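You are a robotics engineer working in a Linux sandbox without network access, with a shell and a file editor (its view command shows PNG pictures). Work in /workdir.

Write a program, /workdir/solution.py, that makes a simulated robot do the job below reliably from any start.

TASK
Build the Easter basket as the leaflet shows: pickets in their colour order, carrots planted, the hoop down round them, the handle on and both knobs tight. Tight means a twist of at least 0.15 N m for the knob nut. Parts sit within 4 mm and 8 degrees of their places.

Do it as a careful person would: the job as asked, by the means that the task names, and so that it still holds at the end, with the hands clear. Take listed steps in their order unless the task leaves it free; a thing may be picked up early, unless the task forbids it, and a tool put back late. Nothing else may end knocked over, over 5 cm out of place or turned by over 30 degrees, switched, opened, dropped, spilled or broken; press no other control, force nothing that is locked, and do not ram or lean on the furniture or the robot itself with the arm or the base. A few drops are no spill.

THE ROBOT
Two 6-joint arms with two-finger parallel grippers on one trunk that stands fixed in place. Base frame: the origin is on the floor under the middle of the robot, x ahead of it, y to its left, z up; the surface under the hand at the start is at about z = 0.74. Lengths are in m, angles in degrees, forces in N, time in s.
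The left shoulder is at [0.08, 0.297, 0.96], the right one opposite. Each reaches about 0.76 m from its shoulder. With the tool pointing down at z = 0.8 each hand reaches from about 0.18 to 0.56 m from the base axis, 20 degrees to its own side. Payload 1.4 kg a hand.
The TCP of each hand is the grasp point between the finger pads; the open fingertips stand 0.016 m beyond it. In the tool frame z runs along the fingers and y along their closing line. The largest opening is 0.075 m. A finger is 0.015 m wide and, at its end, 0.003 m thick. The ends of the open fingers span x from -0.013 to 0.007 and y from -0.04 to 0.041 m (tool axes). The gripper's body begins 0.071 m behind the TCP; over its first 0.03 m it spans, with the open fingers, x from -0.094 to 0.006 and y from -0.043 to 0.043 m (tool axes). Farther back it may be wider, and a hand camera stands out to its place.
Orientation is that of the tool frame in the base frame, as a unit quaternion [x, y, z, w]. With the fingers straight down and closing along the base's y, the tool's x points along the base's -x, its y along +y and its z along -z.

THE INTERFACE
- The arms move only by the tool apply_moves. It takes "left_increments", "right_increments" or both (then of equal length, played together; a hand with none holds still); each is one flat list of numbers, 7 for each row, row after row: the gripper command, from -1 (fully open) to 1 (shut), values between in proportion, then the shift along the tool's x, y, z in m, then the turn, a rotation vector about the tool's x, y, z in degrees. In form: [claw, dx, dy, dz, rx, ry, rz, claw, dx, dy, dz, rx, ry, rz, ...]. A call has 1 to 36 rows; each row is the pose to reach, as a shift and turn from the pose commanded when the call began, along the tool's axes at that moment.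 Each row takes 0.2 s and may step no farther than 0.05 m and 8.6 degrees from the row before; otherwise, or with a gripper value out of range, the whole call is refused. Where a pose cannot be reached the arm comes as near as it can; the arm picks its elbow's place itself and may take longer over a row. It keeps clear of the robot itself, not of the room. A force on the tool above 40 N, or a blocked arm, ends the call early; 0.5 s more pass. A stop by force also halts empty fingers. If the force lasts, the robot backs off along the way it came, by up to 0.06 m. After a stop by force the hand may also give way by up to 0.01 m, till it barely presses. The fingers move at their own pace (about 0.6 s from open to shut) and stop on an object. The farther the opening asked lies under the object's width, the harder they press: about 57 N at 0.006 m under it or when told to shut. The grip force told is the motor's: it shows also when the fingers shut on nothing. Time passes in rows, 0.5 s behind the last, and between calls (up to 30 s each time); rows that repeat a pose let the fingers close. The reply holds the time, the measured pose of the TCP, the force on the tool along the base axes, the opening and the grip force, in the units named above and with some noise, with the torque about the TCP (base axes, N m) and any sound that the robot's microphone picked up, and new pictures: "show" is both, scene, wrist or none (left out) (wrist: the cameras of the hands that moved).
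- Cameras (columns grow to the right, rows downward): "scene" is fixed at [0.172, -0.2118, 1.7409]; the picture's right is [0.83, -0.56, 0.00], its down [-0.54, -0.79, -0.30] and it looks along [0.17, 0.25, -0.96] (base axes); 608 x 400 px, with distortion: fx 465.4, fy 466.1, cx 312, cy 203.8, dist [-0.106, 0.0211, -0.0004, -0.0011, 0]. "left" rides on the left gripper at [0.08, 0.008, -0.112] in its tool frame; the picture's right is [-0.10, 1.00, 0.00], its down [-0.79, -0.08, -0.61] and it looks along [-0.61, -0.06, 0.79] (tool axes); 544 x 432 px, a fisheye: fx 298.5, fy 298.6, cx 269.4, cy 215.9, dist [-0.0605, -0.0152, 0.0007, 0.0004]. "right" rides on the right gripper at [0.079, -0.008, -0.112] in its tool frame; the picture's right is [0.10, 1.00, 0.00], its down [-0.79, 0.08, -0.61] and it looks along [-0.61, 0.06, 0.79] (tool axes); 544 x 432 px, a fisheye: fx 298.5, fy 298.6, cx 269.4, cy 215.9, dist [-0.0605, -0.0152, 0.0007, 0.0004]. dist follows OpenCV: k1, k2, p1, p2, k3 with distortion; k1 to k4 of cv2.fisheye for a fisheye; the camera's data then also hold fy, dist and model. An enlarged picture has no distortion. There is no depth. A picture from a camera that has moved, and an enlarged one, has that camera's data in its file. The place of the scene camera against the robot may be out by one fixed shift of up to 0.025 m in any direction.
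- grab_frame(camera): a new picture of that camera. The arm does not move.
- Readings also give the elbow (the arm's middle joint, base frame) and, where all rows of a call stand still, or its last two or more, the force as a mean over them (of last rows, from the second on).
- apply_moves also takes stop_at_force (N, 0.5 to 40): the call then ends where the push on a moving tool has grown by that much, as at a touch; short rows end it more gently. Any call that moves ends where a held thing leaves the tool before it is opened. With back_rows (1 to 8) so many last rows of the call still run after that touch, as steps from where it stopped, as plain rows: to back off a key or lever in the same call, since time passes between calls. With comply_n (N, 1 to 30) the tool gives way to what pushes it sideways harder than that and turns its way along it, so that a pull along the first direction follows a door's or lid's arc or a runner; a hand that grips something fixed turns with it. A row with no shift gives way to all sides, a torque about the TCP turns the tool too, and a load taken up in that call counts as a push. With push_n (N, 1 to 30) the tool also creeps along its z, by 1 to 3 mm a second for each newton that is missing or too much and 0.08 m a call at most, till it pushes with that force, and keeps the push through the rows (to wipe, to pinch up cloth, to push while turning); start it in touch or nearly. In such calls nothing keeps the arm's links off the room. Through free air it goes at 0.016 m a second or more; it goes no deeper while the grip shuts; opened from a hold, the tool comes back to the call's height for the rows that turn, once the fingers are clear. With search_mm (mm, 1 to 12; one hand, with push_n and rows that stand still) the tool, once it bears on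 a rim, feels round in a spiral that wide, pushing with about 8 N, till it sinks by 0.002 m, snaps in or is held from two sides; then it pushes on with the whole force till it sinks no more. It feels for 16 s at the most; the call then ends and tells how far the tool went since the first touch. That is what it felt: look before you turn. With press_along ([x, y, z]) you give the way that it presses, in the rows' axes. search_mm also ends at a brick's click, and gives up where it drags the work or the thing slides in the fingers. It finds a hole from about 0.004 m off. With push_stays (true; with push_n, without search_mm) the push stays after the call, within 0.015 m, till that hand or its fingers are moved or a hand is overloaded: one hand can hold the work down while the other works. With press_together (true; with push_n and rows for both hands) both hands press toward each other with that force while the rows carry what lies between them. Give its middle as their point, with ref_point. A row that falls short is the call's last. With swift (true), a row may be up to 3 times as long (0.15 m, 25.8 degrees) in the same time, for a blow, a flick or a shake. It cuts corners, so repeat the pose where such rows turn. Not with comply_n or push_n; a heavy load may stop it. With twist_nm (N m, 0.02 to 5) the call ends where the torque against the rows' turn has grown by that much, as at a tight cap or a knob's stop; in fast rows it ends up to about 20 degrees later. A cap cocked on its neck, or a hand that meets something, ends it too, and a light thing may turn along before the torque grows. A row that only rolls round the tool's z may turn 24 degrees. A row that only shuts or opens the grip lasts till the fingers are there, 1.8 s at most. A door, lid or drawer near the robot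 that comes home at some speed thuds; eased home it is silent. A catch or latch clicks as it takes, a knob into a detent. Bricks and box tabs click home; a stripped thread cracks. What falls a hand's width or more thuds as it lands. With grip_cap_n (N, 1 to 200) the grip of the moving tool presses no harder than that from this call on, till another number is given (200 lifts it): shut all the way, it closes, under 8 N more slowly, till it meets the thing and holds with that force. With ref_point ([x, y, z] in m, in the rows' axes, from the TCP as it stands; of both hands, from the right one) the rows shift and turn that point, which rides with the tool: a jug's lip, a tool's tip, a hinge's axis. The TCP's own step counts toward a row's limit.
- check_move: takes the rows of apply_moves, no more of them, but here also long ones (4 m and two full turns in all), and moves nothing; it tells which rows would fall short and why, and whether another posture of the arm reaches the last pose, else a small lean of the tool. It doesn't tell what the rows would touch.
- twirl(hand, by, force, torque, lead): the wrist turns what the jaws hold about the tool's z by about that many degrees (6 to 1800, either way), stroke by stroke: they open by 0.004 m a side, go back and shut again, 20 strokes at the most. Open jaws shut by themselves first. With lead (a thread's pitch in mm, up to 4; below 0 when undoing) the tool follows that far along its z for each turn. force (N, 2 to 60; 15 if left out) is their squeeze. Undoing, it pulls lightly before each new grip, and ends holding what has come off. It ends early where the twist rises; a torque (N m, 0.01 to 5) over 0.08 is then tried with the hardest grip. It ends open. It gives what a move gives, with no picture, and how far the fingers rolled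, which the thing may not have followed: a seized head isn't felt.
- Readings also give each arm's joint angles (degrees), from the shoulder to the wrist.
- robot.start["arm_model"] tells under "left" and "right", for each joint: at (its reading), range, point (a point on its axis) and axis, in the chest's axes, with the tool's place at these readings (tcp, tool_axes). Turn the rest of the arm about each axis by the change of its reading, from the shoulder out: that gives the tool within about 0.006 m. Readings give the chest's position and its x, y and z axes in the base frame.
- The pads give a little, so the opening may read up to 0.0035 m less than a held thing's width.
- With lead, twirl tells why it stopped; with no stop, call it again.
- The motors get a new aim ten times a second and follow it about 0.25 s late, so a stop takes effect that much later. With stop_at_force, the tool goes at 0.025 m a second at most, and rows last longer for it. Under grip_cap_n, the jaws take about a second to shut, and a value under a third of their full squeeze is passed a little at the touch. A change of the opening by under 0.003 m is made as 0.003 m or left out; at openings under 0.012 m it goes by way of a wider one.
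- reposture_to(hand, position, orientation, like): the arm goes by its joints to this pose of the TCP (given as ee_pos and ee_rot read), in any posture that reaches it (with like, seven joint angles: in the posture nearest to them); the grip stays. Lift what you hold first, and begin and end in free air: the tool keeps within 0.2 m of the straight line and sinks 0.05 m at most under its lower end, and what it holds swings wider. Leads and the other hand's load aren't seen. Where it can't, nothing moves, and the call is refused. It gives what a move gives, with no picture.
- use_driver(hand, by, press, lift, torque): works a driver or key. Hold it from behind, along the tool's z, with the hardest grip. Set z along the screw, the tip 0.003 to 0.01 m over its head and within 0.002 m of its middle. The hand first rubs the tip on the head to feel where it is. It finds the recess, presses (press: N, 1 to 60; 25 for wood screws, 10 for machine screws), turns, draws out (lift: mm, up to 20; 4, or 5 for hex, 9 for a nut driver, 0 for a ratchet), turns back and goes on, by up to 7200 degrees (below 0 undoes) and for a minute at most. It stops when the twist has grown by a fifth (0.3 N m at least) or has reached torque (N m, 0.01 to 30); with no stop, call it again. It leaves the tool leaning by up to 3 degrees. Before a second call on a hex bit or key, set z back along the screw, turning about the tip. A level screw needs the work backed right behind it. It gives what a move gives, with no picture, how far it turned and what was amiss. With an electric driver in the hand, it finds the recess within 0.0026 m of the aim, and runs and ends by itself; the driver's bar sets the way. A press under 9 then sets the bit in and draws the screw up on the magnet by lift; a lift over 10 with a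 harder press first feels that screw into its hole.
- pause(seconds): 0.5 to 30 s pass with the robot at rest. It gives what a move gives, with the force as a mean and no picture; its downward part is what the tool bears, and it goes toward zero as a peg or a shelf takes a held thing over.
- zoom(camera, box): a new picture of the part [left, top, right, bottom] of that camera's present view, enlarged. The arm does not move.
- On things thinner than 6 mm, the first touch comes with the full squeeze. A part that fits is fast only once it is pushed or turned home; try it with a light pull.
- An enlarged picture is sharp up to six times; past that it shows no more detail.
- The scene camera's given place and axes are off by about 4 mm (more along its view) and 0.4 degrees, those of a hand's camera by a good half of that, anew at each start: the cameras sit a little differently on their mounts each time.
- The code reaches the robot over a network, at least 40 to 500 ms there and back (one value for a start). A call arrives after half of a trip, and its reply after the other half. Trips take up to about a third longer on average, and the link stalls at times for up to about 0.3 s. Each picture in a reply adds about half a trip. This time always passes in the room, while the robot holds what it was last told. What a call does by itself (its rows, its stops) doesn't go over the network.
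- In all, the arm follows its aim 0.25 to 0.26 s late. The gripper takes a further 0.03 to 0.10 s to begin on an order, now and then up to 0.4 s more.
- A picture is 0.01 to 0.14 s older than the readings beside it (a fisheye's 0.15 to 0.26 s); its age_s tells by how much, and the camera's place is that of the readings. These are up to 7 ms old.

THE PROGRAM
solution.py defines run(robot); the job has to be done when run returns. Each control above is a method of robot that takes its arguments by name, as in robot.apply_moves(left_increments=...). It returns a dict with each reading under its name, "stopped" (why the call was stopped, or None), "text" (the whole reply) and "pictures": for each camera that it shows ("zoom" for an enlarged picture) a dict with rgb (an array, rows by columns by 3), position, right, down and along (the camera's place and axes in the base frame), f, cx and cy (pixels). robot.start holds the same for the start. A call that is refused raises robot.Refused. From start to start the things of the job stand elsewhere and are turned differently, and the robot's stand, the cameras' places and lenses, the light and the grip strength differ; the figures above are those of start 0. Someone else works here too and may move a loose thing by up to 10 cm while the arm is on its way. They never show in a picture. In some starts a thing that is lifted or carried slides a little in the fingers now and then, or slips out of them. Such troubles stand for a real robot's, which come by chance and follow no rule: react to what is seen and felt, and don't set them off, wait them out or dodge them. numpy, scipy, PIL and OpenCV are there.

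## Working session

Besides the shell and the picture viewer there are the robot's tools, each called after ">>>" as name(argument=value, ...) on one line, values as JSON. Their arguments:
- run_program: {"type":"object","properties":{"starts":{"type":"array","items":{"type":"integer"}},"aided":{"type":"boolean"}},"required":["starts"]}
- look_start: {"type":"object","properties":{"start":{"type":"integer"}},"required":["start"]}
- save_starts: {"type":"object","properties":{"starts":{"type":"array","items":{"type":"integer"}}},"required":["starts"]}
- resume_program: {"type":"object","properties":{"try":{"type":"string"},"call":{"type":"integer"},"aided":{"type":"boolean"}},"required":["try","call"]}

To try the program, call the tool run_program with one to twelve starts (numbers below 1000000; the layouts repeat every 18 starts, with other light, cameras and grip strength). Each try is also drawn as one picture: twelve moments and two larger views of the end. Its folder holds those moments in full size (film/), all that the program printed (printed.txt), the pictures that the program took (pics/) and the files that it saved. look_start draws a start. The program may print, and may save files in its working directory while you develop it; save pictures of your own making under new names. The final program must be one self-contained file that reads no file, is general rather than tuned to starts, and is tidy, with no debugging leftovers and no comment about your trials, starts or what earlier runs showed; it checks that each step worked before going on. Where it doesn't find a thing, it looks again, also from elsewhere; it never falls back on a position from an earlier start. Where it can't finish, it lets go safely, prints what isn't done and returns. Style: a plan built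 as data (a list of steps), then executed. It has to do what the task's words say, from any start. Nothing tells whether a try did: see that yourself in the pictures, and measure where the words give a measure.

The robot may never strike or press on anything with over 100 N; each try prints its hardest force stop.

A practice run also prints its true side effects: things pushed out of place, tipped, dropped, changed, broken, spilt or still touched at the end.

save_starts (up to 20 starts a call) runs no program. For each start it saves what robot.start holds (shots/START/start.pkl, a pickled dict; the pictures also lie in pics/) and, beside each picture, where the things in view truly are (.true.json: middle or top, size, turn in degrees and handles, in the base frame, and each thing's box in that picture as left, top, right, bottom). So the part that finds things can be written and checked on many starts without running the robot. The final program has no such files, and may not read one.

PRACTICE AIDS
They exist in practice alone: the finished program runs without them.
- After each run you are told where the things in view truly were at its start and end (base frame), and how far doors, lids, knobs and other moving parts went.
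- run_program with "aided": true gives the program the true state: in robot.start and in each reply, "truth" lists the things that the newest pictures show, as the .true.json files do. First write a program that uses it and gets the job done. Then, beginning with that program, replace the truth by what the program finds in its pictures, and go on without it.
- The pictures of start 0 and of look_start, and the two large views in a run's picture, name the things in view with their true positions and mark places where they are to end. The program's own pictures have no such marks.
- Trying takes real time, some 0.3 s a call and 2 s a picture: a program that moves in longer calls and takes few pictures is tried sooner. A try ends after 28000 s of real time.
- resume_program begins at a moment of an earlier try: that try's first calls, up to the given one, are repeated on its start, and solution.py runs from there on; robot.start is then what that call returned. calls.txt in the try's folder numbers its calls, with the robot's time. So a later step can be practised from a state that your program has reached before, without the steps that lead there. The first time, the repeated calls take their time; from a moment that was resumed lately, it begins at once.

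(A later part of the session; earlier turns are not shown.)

```bash
cd /workdir && cat src/i_job.py
```

```text
# ---------------------------------------------------------------- the work

class Lost(Trouble):
    """A thing is not where it was believed to be."""

    def __init__(self, thing):
        super().__init__(f"the {thing.name} is not where it was")
        thing.found = False


SEATED = doubt((0.4, 0.4, 0.4), (1.5, 1.5, 1.0))
LOOKOUTS = ((0.30, 0.23, 0, -5), (0.30, 0.04, -15, -5), (0.42, 0.12, -10, 12))
SPARE_LOOKOUTS = ((0.36, 0.30, -60, 10), (0.34, -0.02, 30, 10), (0.45, 0.2, -90, 20), (0.27, 0.12, -70, 0))
KIT_AREA = (np.linalg.norm(AREA, axis=-1) < 0.7) & (abs(AREA[..., 1] + 0.04) < 0.42)
SUPPORT = {True: 1, None: 0, False: -1}


class Finder:
    """Finds the things of the kit, at first and whenever one has got away."""

    def __init__(self, robot):
        self.cell = cell = Cell(robot)
        self.hands = list(cell.hands.values())
        self.loose = [cell.add(kind) for kind in ("base", "picket rack", "carrot rack", "hoop", "handle", "knob nut", "knob nut")]
        self.base, self.picket_rack, self.carrot_rack = self.loose[:3]
        self.pickets = [cell.add(colour + " picket") for colour in COLOURS * 2]
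        self.carrots = [cell.add("carrot") for _ in RACK_HOLES]
        self.rack_slots = [Seat(self.picket_rack, at, [12.7]) for at in RACK_SLOTS]
        self.rack_holes = [Seat(self.carrot_rack, at, [12.7]) for at in RACK_HOLES]
        self.goals = []
        for thing, seat in zip(self.pickets + self.carrots, self.rack_slots + self.rack_holes):
            self.settle(thing, seat)

    @staticmethod
    def settle(thing, seat, offset=np.eye(4)):
        thing.put(seat.host, seat.at @ offset, SEATED)
        thing.seat = seat

    def partner(self, hand):
        return self.hands[hand is self.hands[0]]

    def rise(self, hand):
        """Straight up, till the hand and what it holds are above the whole kit."""
        low = carry(hand.pose(), hand.body().corners)[:, 2].min()
        for height in np.diff(np.linspace(0, max(TABLE + 0.2 - low, 0), 3)):
            if height > 5 * MM:
                hand.glide(hand.raised(hand.pose(), height), 12 * MM)

    def scene_views(self, middles, size):
        for hand in self.hands:
            self.rise(hand)
            hand.park()
        for middle in middles:
            yield self.cell.view("scene", np.r_[middle[:2], TABLE] + ring(size / 2, 0))

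    def lookout_views(self, lookouts, hands, high=False):
        for hand in hands:
            for x, y, yaw, tilt in lookouts:
                tool = shift(x, y * hand.side, 0.97) @ grasp_frame(yaw * hand.side, tilt)
                try:
                    hand.travel(hand.raised(tool, 0.07 * bool(high or hand.held())), None if hand.held() else 75)
                except Trouble:
                    continue
                yield self.wide_view(hand)
            hand.park()

    def wide_view(self, hand):
        view = self.cell.view(hand.name)
        if not hand.held():
            self.cell.measure_fingers(view)
        return view

    def take_in(self, view, support):
        """Look for the loose things that are still missing; for the others, count whether a hand's view bears them out."""
        for thing in sorted(self.loose, key=lambda t: not t.found):
            if thing.found:
                support[thing] += SUPPORT[self.cell.measure(view, thing)] * (view.camera != "scene")
            elif self.cell.spot(view, thing, KIT_AREA, thing.kind.rests[:1]):
                support[thing] = 0
            for rider in self.cell.riders(thing):
                rider.found = thing.found

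    def sort_pickets(self, view, colours):
        """Add what a view shows of each colour over each slot of the rack. Returns the least of it for any picket's slot."""
        back = inverse(self.cell.cameras[view.camera].pose())
        tops = np.array([carry(back @ seat.pose(), block((-6, 0, 6), (0,), (68, 74, 80)) * MM) for seat in self.rack_slots])
        colours += [(sampled(view.painted(c), view.project(tops)) * view.shows(tops)).mean(1) for c in COLOURS * 2]
        colours *= self.picket_rack.found
        rows, slots = linear_sum_assignment(-colours)
        for picket, slot in zip(self.pickets, slots):
            self.settle(picket, self.rack_slots[slot])
        return colours[rows, slots].min()

    def survey(self):
        """Find everything, and let both arms learn their errors from it."""
        colours, support, sorting = np.zeros((8, 8)), collections.Counter(), 0.0
        usual = self.scene_views([(0.42, y) for y in (0.15, -0.03, -0.21)], 0.5), self.lookout_views(LOOKOUTS, self.hands[::-1])
        for views in (itertools.chain(*usual), self.lookout_views(SPARE_LOOKOUTS, self.hands)):
            for view in views:
                self.take_in(view, support)
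                sorting = self.sort_pickets(view, colours)
            for thing in self.loose:
                thing.found &= support[thing] >= 0
            missing = [thing.name for thing in self.loose if not thing.found]
            if not missing and sorting > 0.7:
                break
        if missing:
            raise Trouble("not found: " + ", ".join(missing))
        self.cell.note_ground(*self.loose)

    def free_seats(self, thing):
        """The empty slots or holes that the thing would go into."""
        family = next((group for group in (self.pickets, self.carrots) if thing in group), [thing])
        seats = self.rack_slots if thing in self.pickets else self.rack_holes if thing in self.carrots else []
        seats = seats + [goal for goal in self.goals if goal.kind in [t.kind for t in family]]
        return [seat for seat in seats if self.occupant(seat) in (None, thing)]

    def occupant(self, seat):
        return next((thing for thing in self.cell.things if thing.seat is seat), None)

    def near_views(self, point):
        for hand in self.hands:
            if np.linalg.norm((hand.pose()[:3, 3] - point)[:2]) < 0.25:
                self.rise(hand)
                yield self.wide_view(hand)

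    def views_of(self, thing, middle):
        """Two slanting views from close by."""
        x, y = middle[0], abs(middle[1])
        lookouts = [(np.clip(x - 0.06, 0.27, 0.5), y - 0.06 * side, 45 * side, 0) for side in (-1, 1)]
        return self.lookout_views(lookouts, [self.hands[int(middle[1] < 0)]], high=thing.shape.size > SMALL)

    def search(self, thing, last):
        """Look for a thing on the table and in the seats, from one place after another, till a second view bears it out."""
        distance, hands = np.linalg.norm(AREA - last[:2], axis=-1), sorted(self.hands, key=lambda hand: -hand.side * last[1])
        views = self.near_views(last), self.scene_views([last], 0.36), self.lookout_views(LOOKOUTS + SPARE_LOOKOUTS, hands)
        for k, view in enumerate(itertools.chain(*views)):
            self.measure_rest(view, thing)
            verdict = thing.found and self.cell.measure(view, thing)
            if verdict:
                break
            if verdict is False:
                thing.found, allowed = False, distance < 0.15 + 0.04 * k + 0.3 * thing.fallen
                self.cell.spot(view, thing, allowed, thing.kind.rests, self.free_seats(thing))
        return thing.found

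    def trace(self, thing, last):
        """Find a thing that may have fallen onto others, however it lies, from several views together."""
        cell, poll = self.cell, Poll(thing.kind, self.cell.floor(thing))
        views, aim = itertools.chain(self.near_views(last), self.scene_views([last], 0.6)), None
        for _ in range(4):
            for view in views:
                self.measure_rest(view, thing)
                poll.add(view, cell.cameras[view.camera].pose(), cell.votes(view, thing))
            at, share = poll.winner()
            thing.put(None, at, np.zeros((6, 6)))
            thing.found = share > 0.2
            last = thing.middle() if thing.found else last
            if aim is not None and np.linalg.norm(last - aim) < 0.05:
                break
            views, aim = self.views_of(thing, last), last
        if not thing.found:
            return False
        thing.found, flat = False, thing.kind.laid_down(at)
        seats = [seat for seat in self.free_seats(thing) if np.linalg.norm((seat.pose()[:3, 3] - last)[:2]) < 0.03]
        if abs(carry(flat, thing.shape.corners) - thing.corners()).max() < 8 * MM:
            thing.put(None, flat, doubt_at(pose(flat[:3, :3]), (3, 3, 0.2), (0.05, 0.05, 4)))
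            thing.found = bool(cell.measure(view, thing) or thing.shape.size < SMALL)
        elif not (cell.spot(view, thing, 0 * KIT_AREA, (), seats) and poll.gathered(thing.pose()) > 0.9 * poll.gathered(at)):
            thing.put(None, at, doubt_at(shift(*-thing.shape.middle), 2, 4))
            thing.askew = thing.found = bool(cell.measure(view, thing) or thing.shape.size < SMALL)
            thing.fallen |= thing.askew
        return thing.found

    def locate(self, thing):
        """Find a thing again that is not where it was."""
        last, ways = thing.middle(), [self.search] + [self.trace] * (thing not in self.loose[:3])
        thing.put(None, thing.pose(), np.zeros((6, 6)))
        if not any(way(thing, last) for way in ways[::-1 if thing.fallen and thing.shape.size < SMALL else 1]):
            raise Trouble(f"the {thing.name} is nowhere to be seen")
        thing.false_alarms += np.linalg.norm(thing.middle() - last) < 5 * MM
        if not thing.seat and not thing.askew:
            self.cell.note_ground(thing)

    def measure_rest(self, view, *known):
        """Measure all that stands on the table, but for these things."""
        for thing in self.loose:
            if thing.found and thing.parent is None and thing not in known:
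                self.cell.measure(view, thing)

    def call_witness(self, worker, marks, keep_out=np.zeros((0, 3))):
        """Bring the idle hand to where its camera sees the marks from another side; None if there is no such place."""
        hand = self.partner(worker)
        if hand.held():
            return None
        middle, cloud, options = marks.mean(0), np.vstack([self.cell.cloud(hand), keep_out]), []
        things = cKDTree(self.cell.cloud(worker))
        first = unit((middle - self.cell.cameras[worker.name].pose()[:3, 3]) * (1, 1, 0))
        for yaw, dip, distance in itertools.product(range(0, 360, 15), (15, 25, 35, 45), (0.25, 0.3, 0.35, 0.42)):
            sight = (about("z", yaw) @ about("y", dip))[:3, 0]
            eye, frame = middle - distance * sight, grasp_frame(yaw, 68 - dip)
            tool = shift(*eye) @ frame @ shift(*-self.cell.mounts[hand.name][:3, 3])
            options.append((abs(sight @ first) + dip / 80 + 2 * distance, eye, tool))
        slack = hand.slack(np.array([tool for _, _, tool in options]))
        for _, eye, tool in sorted(itertools.compress(options, slack > 4), key=lambda option: option[0]):
            rays = np.linspace(marks + (eye - marks) * 0.12, middle + (eye - middle) * 0.5, 30).reshape(-1, 3)
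            if (hand.room(open_hand(75), tool, cloud, 50 * MM) > 45 * MM and things.query(rays)[0].min() > 12 * MM
                    and worker.room(open_hand(round(worker.width)), worker.pose(), rays) > 5 * MM):
                with contextlib.suppress(Trouble):
                    hand.travel(tool, 75)
                    return hand
        return None

    def look(self, hand, *things, marks=None):
        """Measure things with a hand's camera, enlarged on the marks if there are any. Raises if one is gone."""
        things, seen = [thing for thing in things if thing], [None]
        if marks is not None:
            view = self.cell.view(hand.name, marks)
            seen = [self.cell.measure(view, thing) for thing in things]
        if marks is None or False in seen:
            view = self.wide_view(hand)
            seen = [self.cell.measure(view, thing) for thing in things]
            self.measure_rest(view, *things)
        if False in seen:
            raise Lost(things[seen.index(False)])
        return all(seen)
```

```bash
cd /workdir && cat src/j_hands.py
```

```text
LIGHT_PRESS, FIRM_PRESS = 10.0, 22.0
SWAY = doubt(0, (3, 0, 0))
TIGHT_TWIST, JOINT_DRAG, TWIST_PER_DEGREE = 0.15, 0.1, 0.01
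TIGHT_READING = 1.35 * TIGHT_TWIST + JOINT_DRAG


class Handler(Finder):
    """Takes things and puts them into their seats."""

    def approach(self, hand, thing, grasp, variant, by_seat=False):
        """Bring the open fingers round a thing, looking on the way; they are turned as it is, or else as its seat is."""
        def tool(back):
            return (thing.leaning(grasp.at[2, 3]) if by_seat else thing.pose()) @ variant @ grasp.at @ at_mm(z=-back)

        self.partner(hand).park()
        hand.travel(tool(grasp.approach), grasp.open)
        self.look(hand, thing.parent, thing)
        if np.linalg.norm(gap(tool(0), hand.pose())[:2]) > 3 * MM:
            hand.glide(tool(grasp.approach), free=True)
            self.look(hand, thing.parent, thing)
        hand.glide(tool(18), 4 * MM, free=True)
        self.look_closely(hand, thing.parent, thing)
        if thing.askew and hand.room(hand.body(), tool(0), self.cell.hindrances(thing), floor=TABLE - 3 * MM) < 0:
            raise Trouble(f"the {thing.name} lies otherwise than it seemed")
        hand.glide(tool(0), 4 * MM)

    def look_closely(self, hand, host, thing):
        self.look(hand, host, thing, marks=thing.corners() if thing.shape.size < SMALL else None)

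    def pinch(self, hand, thing, grasp, variant):
        """Shut the fingers on a thing."""
        self.look_closely(hand, thing.parent, thing)
        tool = thing.pose() @ variant @ grasp.at
        if np.linalg.norm(gap(tool, hand.pose())[:3] * (1, 1, 0.6)) > 1.2 * MM:
            hand.glide(tool, 2 * MM)
        hand.grip(grasp.shut)
        if not hand.holds(grasp):
            raise Trouble(f"the fingers missed the {thing.name}")

    def take(self, hand, thing, grasp, variant):
        try:
            self.approach(hand, thing, grasp, variant)
            self.pinch(hand, thing, grasp, variant)
        except Trouble:
            grasp.cost += 0.7 * thing.found
            self.withdraw(hand, grasp)
            raise
        self.hold(hand, thing, grasp, variant)

    def hold(self, hand, thing, grasp, variant):
        """The fingers have closed and centred the thing between them; lift it clear."""
        depth, host, seat = thing.depth(), thing.parent, thing.seat
        off = gap(variant @ grasp.at, inverse(thing.pose()) @ hand.pose()) * (1, 0, 1, 0, 1, 0) * (not grasp.rough)
        at = inverse(nudged(grasp.at if thing.kind.round else variant @ grasp.at, off))
        thing.put(hand, at, doubt_at(at, (1, 0.2, 1 + grasp.rough), grasp.wobble))
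        hand.grasp, hand.failures, thing.fallen = grasp, 0, False
        if seat:
            self.jostle(host)
            if seat.miss(thing).lean > 1.2 and not thing.kind.round:
                hand.glide(seat.righted(thing) @ inverse(thing.at), 2 * MM)
        start = hand.pose()
        clear, extra = at_mm(z=depth + 14) @ start, 0.0
        if slack_of(hand.reading_for(clear)) < -1:
            clear = hand.raised(start, (depth + 14) * MM)
        for _ in range(3):
            hand.glide(shift(z=extra) @ clear, 3 * MM)
            missing = clear[2, 3] - hand.pose()[2, 3]
            if missing < 7 * MM:
                break
            extra += missing
        if seat and self.cell.seems_lifted(self.wide_view(hand), seat, clear[2, 3] - start[2, 3]):
            hand.glide(start, 3 * MM)
            self.settle(thing, seat)
            self.jostle(host, 5)
            self.let_go(hand, grasp)
            raise Trouble(f"the {thing.name} sticks in the {host.name}")
        self.look_closely(hand, host, thing)

    def feel_for(self, hand, thing):
        """A thing is still in the fingers, but not as it was: measure it there anew."""
        self.rise(hand)
        view, before = self.wide_view(hand), thing.at
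        for wider in (4, 16):
            thing.put(hand, before, thing.unrest() * wider + doubt(1, 2))
            if self.cell.measure(view, thing):
                break
        else:
            thing.put(hand, before, thing.unrest())
        thing.found = True

    @staticmethod
    def jostle(thing, millimetres=0.7):
        """A touch may have shifted what the thing stands on."""
        while thing.parent:
            thing = thing.parent
        thing.loosen(doubt_at(pose(thing.at[:3, :3]), (millimetres, millimetres, 0), (0, 0, 0.6 * millimetres)))

    def let_go(self, hand, grasp):
        """Open, first just enough for a soft thing to come to rest, and draw the fingers back the way they came."""
        hand.ease()
        if hand.opening < grasp.slack:
            hand.grip(grasp.slack)
        hand.grip(grasp.open)
        hand.glide(hand.raised(hand.pose() @ at_mm(z=-grasp.approach), 0), 5 * MM)

    def withdraw(self, hand, grasp):
        """Let go, if the fingers are round anything at all."""
        if hand.room(hand.body(), hand.pose(), self.cell.cloud(hand)) < 12 * MM or hand.opening < grasp.open:
            self.let_go(hand, grasp)

    def lower(self, hand, thing, seat, variant):
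        """Bring a held thing over its seat and down past every edge on the way."""
        def tool(height, aim=(0, 0, 0)):
            return at_mm(z=height) @ seat.pose() @ at_mm(*aim[:2]) @ about("z", aim[2]) @ variant @ inverse(thing.at)

        def marks(level):
            around = block((-25, 25), (-25, 25), (-12 - 70 * seat.over_post, 25))
            return carry(at_mm(z=level) @ seat.pose(), (seat.marks[:, None] + around).reshape(-1, 3) * MM)

        def watch(level):
            for onlooker in filter(None, (witness, hand)):
                self.look(onlooker, seat.host, thing, marks=marks(level))

        self.partner(hand).park()
        hand.travel(tool(seat.hover))
        self.look(hand, seat.host, thing)
        witness = seat.host and self.call_witness(hand, carry(at_mm(z=seat.levels[-1]) @ seat.pose(), seat.marks * MM),
                                                  carry(tool(0), hand_shape(round(hand.width)).skin))
        for level in seat.levels:
            blocked, drift = [], np.zeros(3)
            while len(blocked) < 21:
                aim, anew = seat.next_aim(blocked), len(blocked) % 3 == 0 or len(blocked) == 1
                hand.glide(tool(level + (13 if anew else 8), aim - drift), 3 * MM)
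                if anew:
                    watch(level)
                hand.glide(tool(level - 8, aim - drift), 4 * MM)
                self.jostle(seat.host)
                if seat.spin:
                    watch(level)
                miss = seat.miss(thing)
                if miss.height < max(level - 3.5, seat.release + 1.5):
                    break
                blocked.append(np.array([miss.x, miss.y, miss.turn]))
                drift += np.clip(blocked[-1] - aim, -1, 1) * (0.4, 0.4, 0.4 * (len(seat.marks) > 1))
                thing.loosen(thing.unrest() / 100)
            else:
                hand.glide(tool(seat.hover), 3 * MM)
                raise Trouble(f"the {thing.name} does not go down")
        for push in (3, 4, 6):
            if not seat.spin:
                hand.glide(tool(seat.release - push * (seat.release == 0)), 2 * MM)
            if seat.miss(thing).height < seat.release + max(seat.leeway, push):
                return
            thing.loosen(thing.unrest() / 10)
            watch(seat.release)
        hand.glide(tool(seat.hover), 3 * MM)
        raise Trouble(f"the {thing.name} stops short of its seat")

    def place(self, hand, thing, seat, variant):
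        self.lower(hand, thing, seat, variant)
        if seat.host:
            self.settle(thing, seat, variant)
        else:
            miss = seat.at @ variant @ inverse(thing.pose())
            at = spun(seat.at @ variant, seat.at[:3, 3], yaw_of(miss))
            at[:2, 3] = thing.pose()[:2, 3]
            thing.put(None, at, doubt_at(pose(at[:3, :3]), (5, 5, 0.2), (0.05, 0.05, 3)))
        self.let_go(hand, hand.grasp)
        self.look(hand, seat.host, thing)
        if seat.host and not seat.has(thing):
            raise Lost(thing)

    def screw_on(self, hand, nut, seat, variant):
        """Set a nut on its stud and give it a first turn."""
        self.lower(hand, nut, seat, variant)
        self.settle(nut, seat, at_mm(z=seat.release))
        try:
            self.partner(hand).park()
            self.stroke(hand, nut, seat.spin)
        finally:
            self.let_go(hand, hand.grasp)

    def stroke(self, hand, nut, degrees):
        """Turn a gripped nut, pressing down so that the basket stays put. Returns the turn made and the twist felt."""
        start, done, twist = hand.pose(), 0.0, 0.0
        axis = carry(start, carry(inverse(start), nut.middle()) * (1, 0, 1))
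        while done < degrees and twist < TIGHT_READING:
            free = (nut.seat.miss(nut).height - 1.5) / PITCH * 360
            step = min(degrees - done, max(free, np.clip((TIGHT_READING - twist) / TWIST_PER_DEGREE, 4, 20)))
            angles = np.r_[np.linspace(done, done + step, int(step / 7) + 2)[1:], [done + step] * 2]
            hand.sweep([spun(start, axis, a) for a in angles], press=LIGHT_PRESS if free >= step else FIRM_PRESS)
            done, twist = done + step, hand.moment[2]
            nut.at = nut.at @ at_mm(z=-step / 360 * PITCH)
        nut.loosen(doubt((0, 0, 0.15), 0))
        self.jostle(nut, 2.5)
        return done, twist

    def way_to_turn(self, nut):
        """The hand, grasp, variant and stroke for a nut; from steeply above if it can be, since a slanting wrist presses less."""
        for grasps in ([grasp for grasp in nut.kind.grasps if grasp.cost <= 1], nut.kind.grasps):
            ways = [(*plan_touch(self.cell, nut, grasps, spin), spin) for spin in (165, 135, 105, 75, 45)]
            cost, *way = min(ways, key=lambda way: way[0] + 700 / way[-1])
            if cost < np.inf:
                return way
        raise Trouble("no way to turn the knob nut")

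    def tighten(self, nut, seat):
        """Screw a nut down stroke by stroke, till it resists with the twist that is asked for."""
        hand, grasp, variant, spin = self.way_to_turn(nut)
        try:
            self.approach(hand, nut, grasp, variant)
            for _ in range(int(9 * 360 / spin)):
                self.pinch(hand, nut, grasp, variant)
                done, twist = self.stroke(hand, nut, spin)
                if twist >= TIGHT_READING:
                    return
                hand.ease()
                hand.grip(grasp.open)
                self.look_closely(hand, seat.host, nut)
                hand.sweep([nut.pose() @ about("z", -a) @ variant @ grasp.at for a in np.r_[np.arange(done - 15, 0, -15), 0, 0]], swift=True)
            raise Trouble("the knob nut does not get tight")
        finally:
            self.withdraw(hand, grasp)

    def overhang(self, picket):
        """How far (mm) the tip of a planted picket may lie outward of upright."""
        place, spread = self.cell.belief.expect(self.base, picket)
        tip = at_mm(z=PICKET_LENGTH)
        sideways = seen_from(tip)[1]
        return (abs((place @ tip)[1, 3]) + 2 * np.sqrt(sideways @ spread @ sideways)) / MM - ROW_Y

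    def straighten(self, thing):
        """Set a planted thing upright: a carrot by a light pinch, a picket by a push with the outer one of the open fingers."""
        seat, soft = thing.seat, thing in self.carrots
        _, hand, grasp, variant = plan_touch(self.cell, thing, CARROT_TOP_GRASPS if soft else [g for g in thing.kind.grasps if not g.rough])
        if hand:
            inward = at_mm(y=-np.sign(seat.at[1, 3]) * ((grasp.open - grasp.width) / 2 + 0.5))
            try:
                self.approach(hand, thing, grasp, variant, by_seat=True)
                for _ in range(1 + 2 * soft):
                    with contextlib.suppress(Stopped):
                        if soft:
                            hand.grip(grasp.shut)
                        hand.glide(seat.pose() @ inward @ variant @ grasp.at, 1.5 * MM)
                        break
            finally:
                self.withdraw(hand, grasp)
            self.settle(thing, seat)
            thing.loosen(SWAY)
            self.look_closely(hand, seat.host, thing)

    def stand_up(self, carrot, seat):
        """Straighten a carrot that has tipped in its hole; returns whether it had."""
        tipped = seat.miss(carrot).lean > 3.5 or not seat.has(carrot)
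        if tipped:
            self.straighten(carrot)
        return tipped

    def swing_out(self, handle):
        """Hook the foot of the handle that is nearer to the robot, and swing it outward. Returns whether there was room."""
        now, room = handle.pose(), table_room(self.cell, handle)
        end, side = np.where(now[0, :2] > 0, -1, 1)
        for angle in (24, 18, 12):
            goal = Seat(None, spun(now, carry(now, (-end * POST_X * MM, 0, 0)), end * side * angle), lift=0)
            leading = carry(goal.at, np.linspace((0, -side * 9, 0), (end * 92, -side * 9, 0), 8) * MM)
            moves = room[cell_of(leading)].min() > 6 * MM and plan_moves(self.cell, handle, goal, hooks=handle_hooks(end, side))[1]
            if moves:
                _, hand, hook, variant = moves[0]
                try:
                    self.approach(hand, handle, hook, variant)
                    hand.glide(goal.at @ hook.at @ at_mm(z=3), 4 * MM)
                    handle.put(None, goal.at, 2 * handle.unrest())
                finally:
                    self.withdraw(hand, hook)
                self.look(hand, handle)
                return True
        return False

    def stops(self, thing, goal, margin=18 * MM, count=60):
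        """Where the thing might be put down on its way, to be taken anew."""
        seats = [seat for seat in self.free_seats(thing) if seat is not goal and seat is not thing.seat]
        room, rng = table_room(self.cell, thing), np.random.default_rng(0)
        for rest in thing.kind.rests[thing in self.pickets + self.carrots:]:
            poses, left = resting_places(room, thing.kind, rest, 5, range(0, 360, 30))
            seats += [Seat(None, at) for at in rng.permutation(poses[left > margin])[:count]]
        return seats

    def spare_place(self, thing):
        """Where a thing can be put aside: in its rack, or else nearby on the table, and clear of what has fallen."""
        def drawback(seat):
            fallen = [t for t in self.cell.things if t.fallen and t is not thing]
            apart = [np.linalg.norm((seat.pose()[:3, 3] - t.middle())[:2]) for t in [thing] + fallen]
            return apart[0] - bool(seat.host) + 2 * (seat in self.goals) + 40 * max(0.1 - min(apart[1:], default=1), 0)

        for margin, count in ((18 * MM, 60), (6 * MM, 300)):
            for seat in sorted(self.stops(thing, None, margin, count), key=drawback):
                if plan_moves(self.cell, thing, seat)[1]:
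                    return seat
        raise Trouble(f"no room for the {thing.name}")

    def moves_for(self, thing, goal):
        cost, moves = plan_moves(self.cell, thing, goal)
        if cost < 12 + 2 * (thing.parent in self.hands) or moves and thing is self.base:
            return cost, moves
        return plan_moves(self.cell, thing, goal, self.stops(thing, goal))

    def bring(self, thing, goal, finish):
        """Take the thing and carry it to its goal, by way of stops if need be; `finish` puts it there."""
        for _ in range(8):
            moves = self.moves_for(thing, goal)[1]
            if not moves:
                raise Trouble(f"no way to bring the {thing.name}")
            seat, hand, grasp, variant = moves[thing.parent in self.hands]
            if thing.parent is not hand:
                self.take(hand, thing, grasp, variant)
            elif seat is goal:
                hand.failures += 1
                return finish(hand, thing, seat, variant)
            else:
                seat.failures += 1
                self.place(hand, thing, seat, variant)
                seat.failures -= 1
        raise Trouble(f"the {thing.name} does not get to its place")
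```

```bash
cd /workdir && cat src/k_build.py src/z_main.py
```

```text
# ---------------------------------------------------------------- the plan

Step = collections.namedtuple("Step", "title parts seat action finish fetch prepare last_move",
                              defaults=("place", None, None, None, False))
PATIENCE, BOTHER = 12, 1.5
SUNK, INTO_HOLE = PLATE - HOLE_DEPTH, {"levels": [HOLE_DEPTH]}
OVER_POSTS = {"marks": [(-POST_X, 0, 0), (POST_X, 0, 0)], "over_post": True}
NUT_SEAT = POST_TOP + HANDLE_FOOT

PLAN = [
    Step("far row of pickets", [(f"{c} picket", (x, ROW_Y, SUNK)) for c, x in zip(COLOURS[::-1], SLOT_X)], INTO_HOLE),
    Step("outer carrots", [("carrot", (x, 0, SUNK)) for x in HOLE_X[::2]], INTO_HOLE, finish="stand_up"),
    Step("middle carrot", [("carrot", (HOLE_X[1], 0, SUNK))], INTO_HOLE, finish="stand_up"),
    Step("near row of pickets", [(f"{c} picket", (x, -ROW_Y, SUNK)) for c, x in zip(COLOURS, SLOT_X)], INTO_HOLE),
    Step("hoop", [("hoop", (0, 0, SHOULDER))], {"levels": [STUD_TOP - SHOULDER, POST_TOP - SHOULDER], "release": 27.0, **OVER_POSTS},
         prepare="straighten_pickets"),
    Step("handle", [("handle", (0, 0, POST_TOP))], {"levels": [STUD_TOP - POST_TOP], **OVER_POSTS},
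         fetch="draw_out", prepare="straighten_carrots", last_move=True),
    Step("knobs", [("knob nut", (x, 0, NUT_SEAT)) for x in (-POST_X, POST_X)],
         {"levels": [STUD_TOP - NUT_SEAT], "release": 6.0, "over_post": True, "spin": 75}, "screw_on", "tighten"),
]


class Builder(Handler):
    """Works through the plan."""

    def __init__(self, robot, plan):
        super().__init__(robot)
        self.plan, self.fitted, self.tables, self.ready_for, self.troubles = plan, {}, {}, None, 0
        self.seats = [[Seat(self.base, at_mm(*at), kind=self.cell.kinds[kind], **step.seat) for kind, at in step.parts]
                      for step in plan]
        self.goals = sum(self.seats, [])

    def spare(self, goal):
        return [t for t in self.cell.things if t.kind is goal.kind and t not in self.fitted.values()]

    def handicaps(self, goal):
        """The better grasps for a goal, and how narrow each is there once the rest of that step is done."""
        if goal not in self.tables:
            k = next(k for k, goals in enumerate(self.seats) if goal in goals)
            others = [carry(other.at, other.kind.shape.skin) for other in sum(self.seats[:k + 1], []) if other is not goal]
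            cloud, place = np.vstack([self.base.shape.skin, *others]), at_mm(z=goal.release) @ goal.at
            grasps = [g for g in goal.kind.grasps if g.cost < 1.6 and not g.rough][::2 if goal.spin else 1]
            variants = goal.kind.variants[::3 if goal.spin else 1]
            table = np.array([[narrowness(Body.clearance, cloud, place, goal, g, v) for v in variants] for g in grasps])
            table = table if goal.kind.round else np.minimum(table, 2)
            usable = np.isfinite(table).any(0)
            self.tables[goal] = grasps, variants[usable], table[:, usable]
        return self.tables[goal]

    def awkwardness(self, poses, goals):
        """How ill the base at each of these poses would suit the worst of these goals."""
        worst = np.zeros(len(poses))
        for goal in goals:
            if goal not in self.fitted:
                grasps, variants, table = self.handicaps(goal)
                now = [Seat(None, t.pose()) for t in self.spare(goal)]
                then = [Seat(None, at @ goal.at, goal.levels, goal.release, spin=2 * goal.spin) for at in poses]
                costs = []
                for hand in self.hands:
                    taking = reach_costs(hand, now, grasps, goal.kind.variants).min((0, 2))
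                    taking = np.minimum(taking, 5 if self.spare(goal)[0] in self.loose else 9) - [g.cost for g in grasps]
                    costs.append((taking + (reach_costs(hand, then, grasps, variants) + table).min(2)).min(1))
                worst = np.maximum(worst, np.min(costs, 0))
        return worst

    def rehearse(self, at, steps):
        """By how much the rest of these steps would be harder than easy, were the base at that pose."""
        trial = copy.deepcopy(self, {id(x): x for x in (self.cell.robot, self.tables, *self.cell.kinds.values())})
        trial.base.put(None, at, SEATED)
        excess = 0.0
        for k in steps:
            while trial.todo(k):
                cost, goal, thing = trial.next_part(trial.todo(k))
                trial.settle(thing, goal)
                trial.fitted[goal], excess = thing, excess + np.clip(cost - 3, 0, 30)
        return excess

    def station(self, k):
        """The pose in which the base suits step k best, with an eye to the later steps and to the bother of moving it."""
        base, steps = self.base, range(k, len(self.plan) if self.plan[k].last_move else k + 1)

        def rough_costs(poses):
            costs = np.minimum(self.awkwardness(poses, sum(self.seats[k:steps.stop], [])), 20)
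            order = np.argsort(costs)[:250]
            later = [np.minimum(self.awkwardness(poses[order], goals), 7) for goals in self.seats[steps.stop:]]
            return order, costs[order] + 0.6 * sum(later)

        stays = base.pose() @ base.kind.variants[:1 if self.cell.riders(base) else 2]
        options = [(cost + self.rehearse(stays[i], steps), stays[i]) for i, cost in zip(*rough_costs(stays)) if not base.parent]
        poses, room = resting_places(table_room(self.cell, base), base.kind, np.eye(4), 3, range(0, 360, 15))
        poses, room, tried = poses[room > 8 * MM], room[room > 8 * MM], []
        order, costs = rough_costs(poses) if len(poses) else ([], 0)
        for cost, i in sorted(zip(costs + 4 * np.exp(-room[order] / (12 * MM)) + BOTHER, order)):
            best = min((option[0] for option in options), default=np.inf)
            if cost < best and len(tried) < 10 and all(abs(gap(at, poses[i]) * (1, 1, 0, 0, 0, 0.1)).max() > 0.02 for at in tried):
                cost += plan_moves(self.cell, base, Seat(None, poses[i]))[0]
                if cost < best:
                    tried.append(poses[i])
                    options.append((cost + self.rehearse(poses[i], steps), poses[i]))
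        if not options:
            raise Trouble("no room for the base")
        return min(options, key=lambda option: option[0])[1]

    def set_up(self, k):
        """Put the base where it suits step k."""
        seat = Seat(None, self.station(k))
        if np.abs(seat.miss(self.base)).max() > 0.1:
            self.bring(self.base, seat, self.place)
            if self.fitted:
                self.inspect()
        if self.base.pose()[:3, 0] @ seat.at[:3, 0] < 0:
            self.base.turn_round()
        self.ready_for = k

    def todo(self, k):
        return [goal for goal in self.seats[k] if goal not in self.fitted]

    def next_part(self, goals):
        """The cost, the goal and the part: what is begun first, else the farthest goal, so that no neighbour hides it."""
        pairs = [(goal, thing) for goal in goals for thing in self.spare(goal)]
        pairs = ([(goal, thing) for goal, thing in pairs if thing.parent in self.hands and not self.occupant(goal)]
                 or [(goal, thing) for goal, thing in pairs if thing.seat is goal]
                 or [(goal, thing) for goal, thing in pairs if thing.seat in self.goals] or pairs)
        last = max((goal for goal, _ in pairs), key=lambda g: np.linalg.norm(g.pose()[:3, 3] - SHOULDER_AT["left"]))
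        return min(((self.moves_for(thing, goal)[0], goal, thing) for goal, thing in pairs if goal is last), key=lambda part: part[0])

    def pinned(self, goal):
        """Whether the part in this goal is shut in by a knob nut or the handle; for a carrot's sake the handle may come off."""
        above = [other for other in self.goals if other.at[2, 3] > max(goal.at[2, 3], SHOULDER * MM) and self.occupant(other)]
        return any(other.spin or goal.kind.name != "carrot" or self.troubles > 2 for other in above)

    def settled(self, goal):
        """Whether a doubt of the part in this goal is to be let pass: it is shut in, or was found there time and again."""
        return self.pinned(goal) or self.fitted[goal].false_alarms > (5 if goal.kind.name == "carrot" else 2)

    def take_stock(self):
        """After trouble: notice what has left the fingers, and find whatever has got away."""
        for hand in self.hands:
            thing = hand.held()
            if thing and not hand.holds(hand.grasp):
                thing.found, thing.fallen = False, True
                thing.put(None, thing.pose(), np.zeros((6, 6)))
                self.let_go(hand, hand.grasp)
            elif thing and not thing.found:
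                self.feel_for(hand, thing)
        for goal, thing in self.fitted.items():
            if self.settled(goal) and not (thing.found and goal.has(thing)):
                self.settle(thing, goal)
                thing.found, thing.false_alarms = True, thing.false_alarms + 1
        for thing in self.loose + self.pickets + self.carrots:
            if not thing.found:
                self.locate(thing)
        planted = all(carrot.seat in self.goals and carrot.seat.has(carrot) for carrot in self.carrots)
        self.fitted = {goal: thing for goal, thing in self.fitted.items() if goal.has(thing) and (planted or thing.name != "handle")}

    def clear_away(self, goals=()):
        """Put aside the parts that are in a hand or astray in the basket, unless these goals can use them."""
        held = [hand.held() for hand in self.hands if hand.held() not in (None, self.base)]
        strays = [t for t in self.cell.things if t.seat in self.goals and t not in self.fitted.values()
                  and (t.kind is not t.seat.kind or t.seat.over_post and not t.seat.spin)]
        for thing in held + strays:
            if not any(goal.kind is thing.kind and self.occupant(goal) in (None, thing) for goal in goals):
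                self.bring(thing, self.spare_place(thing), self.place)

    def can_take(self, thing):
        return bool(plan_moves(self.cell, thing, Seat(None, thing.pose(), [thing.depth()]))[1])

    def dig_out(self, thing):
        """Put aside a thing that has fallen onto others, or else the nearest part that may be keeping the fingers from it."""
        def distance(part):
            return cKDTree(carry(thing.pose(), thing.shape.skin)).query(carry(part.pose(), part.shape.skin))[0].min()

        fast = [t for t in self.cell.things if t.seat and (t.seat.spin or self.pinned(t.seat))] + [self.base] * thing.askew
        parts = [t for t in self.cell.things if t.kind.grasps and t not in fast]
        held = [hand.held() for hand in self.hands if hand.held()]
        for part in held + sorted((t for t in parts if distance(t) < 0.04), key=distance):
            if part in held or self.can_take(part):
                return self.bring(part, self.spare_place(part), self.place)
        raise Trouble(f"the {thing.name} lies where it cannot be taken")

    def draw_out(self, handle):
        """Close to the robot's trunk there is no room for the open fingers."""
        for _ in range(4):
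            cramped = not handle.parent and lean_of(handle.pose()) < 10 and handle.middle()[0] < 0.26
            if not (cramped and plan_moves(self.cell, handle, Seat(None, handle.pose()))[0] > 4 and self.swing_out(handle)):
                break

    def straighten_pickets(self):
        """A picket that leans outward in its slot would catch the hoop."""
        for picket in self.pickets:
            picket.loosen(SWAY)
        self.inspect()
        for picket in self.pickets * 2:
            if self.overhang(picket) > 2.5:
                self.clear_away()
                self.straighten(picket)

    def straighten_carrots(self):
        """Under the handle they will be out of reach."""
        for _ in range(2):
            if not any(hand.held() for hand in self.hands) and sum(self.stand_up(c, c.seat) for c in self.carrots):
                self.inspect()

    def advance(self, k):
        """Fit one more part of step k."""
        step = self.plan[k]
        self.clear_away(self.todo(k))
        if step.fetch:
            getattr(self, step.fetch)(self.spare(self.todo(k)[0])[0])
        mending = all(map(self.occupant, self.todo(k))) and self.troubles < 3 and not self.base.parent
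        if self.ready_for != k and not mending and not any(hand.held() not in (None, self.base) for hand in self.hands):
            self.set_up(k)
        if step.prepare:
            getattr(self, step.prepare)()
        cost, goal, thing = self.next_part(self.todo(k))
        if cost == np.inf and thing.parent in self.hands:
            self.bring(thing, self.spare_place(thing), self.place)
            raise Trouble(f"the {thing.name} cannot be brought with the base as it stands")
        if not (goal.has(thing) or step.finish and thing.seat is goal):
            if cost == np.inf and thing.fallen and not self.can_take(thing):
                return self.dig_out(thing)
            if cost == np.inf and thing.seat is goal:
                raise Lost(thing)
            self.bring(thing, goal, getattr(self, step.action))
        if step.finish:
            getattr(self, step.finish)(thing, goal)
        if not goal.has(thing):
            raise Trouble(f"the {thing.name} does not sit right")
        self.fitted[goal] = thing

    def inspect(self):
        """Look the basket over from both sides, and doubt each part that no view confirms."""
        verdicts = {thing: [] for thing in reversed(self.fitted.values())}
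        for carrot in set(self.carrots) & set(verdicts):
            carrot.loosen(carrot.unrest() * np.repeat((0, 1), 3))
        for other in sorted(self.hands, key=lambda hand: -np.linalg.norm(hand.pose()[:3, 3] - self.base.middle())):
            hand = self.call_witness(other, carry(self.base.pose(), [(0, 0, 0.19)]))
            if hand:
                self.look(hand, self.base)
                view = self.cell.view(hand.name, self.base.corners())
                for thing, seen in verdicts.items():
                    seen.append(self.cell.measure(view, thing))
        for goal, thing in self.fitted.items():
            if (False in verdicts[thing] and True not in verdicts[thing] or not goal.has(thing)) and not self.settled(goal):
                raise Lost(thing)

    def undone(self):
        return [k for k in range(len(self.plan)) if self.todo(k)]

    def work(self):
        """Do the steps in their order, each checked before the next, trying again after trouble."""
        checked, record = 0, 0
        while self.troubles < PATIENCE and checked < len(self.plan):
            try:
                if not self.cell.backdrop.found:
                    self.survey()
                self.take_stock()
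                k = min(self.undone(), default=len(self.plan))
                unchecked, checked = checked < k, min(checked, k)
                askew = [thing for thing in self.cell.things if thing.askew]
                if askew:
                    self.dig_out(max(askew, key=lambda thing: thing.middle()[2]))
                elif unchecked:
                    self.inspect()
                    checked = k
                else:
                    self.advance(k)
                if len(self.fitted) > record:
                    self.troubles, record = 0, len(self.fitted)
            except Trouble as trouble:
                self.troubles, self.ready_for = self.troubles + 1, None
                print(f"Trying again: {trouble}.")

    def stand_back(self):
        """Put down what is held, and take the hands away."""
        for hand in self.hands:
            thing = hand.held()
            with contextlib.suppress(Trouble):
                if thing:
                    self.bring(thing, self.spare_place(thing), self.place)
            with contextlib.suppress(Trouble):
                if hand.held():
                    hand.glide(shift(z=TABLE - thing.corners()[:, 2].min()) @ hand.pose(), stop_at_force=8)
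            with contextlib.suppress(Trouble):
                if hand.held():
                    thing.put(None, thing.pose(), SEATED)
                    self.let_go(hand, hand.grasp)
                hand.park()


def run(robot):
    builder = Builder(robot, PLAN)
    try:
        builder.work()
    except Exception as error:
        print(f"Stopped by {error!r}.")
    builder.stand_back()
    undone = [PLAN[k].title for k in builder.undone()]
    print(f"Not done: {', '.join(undone)}." if undone else "The basket is built.")
```

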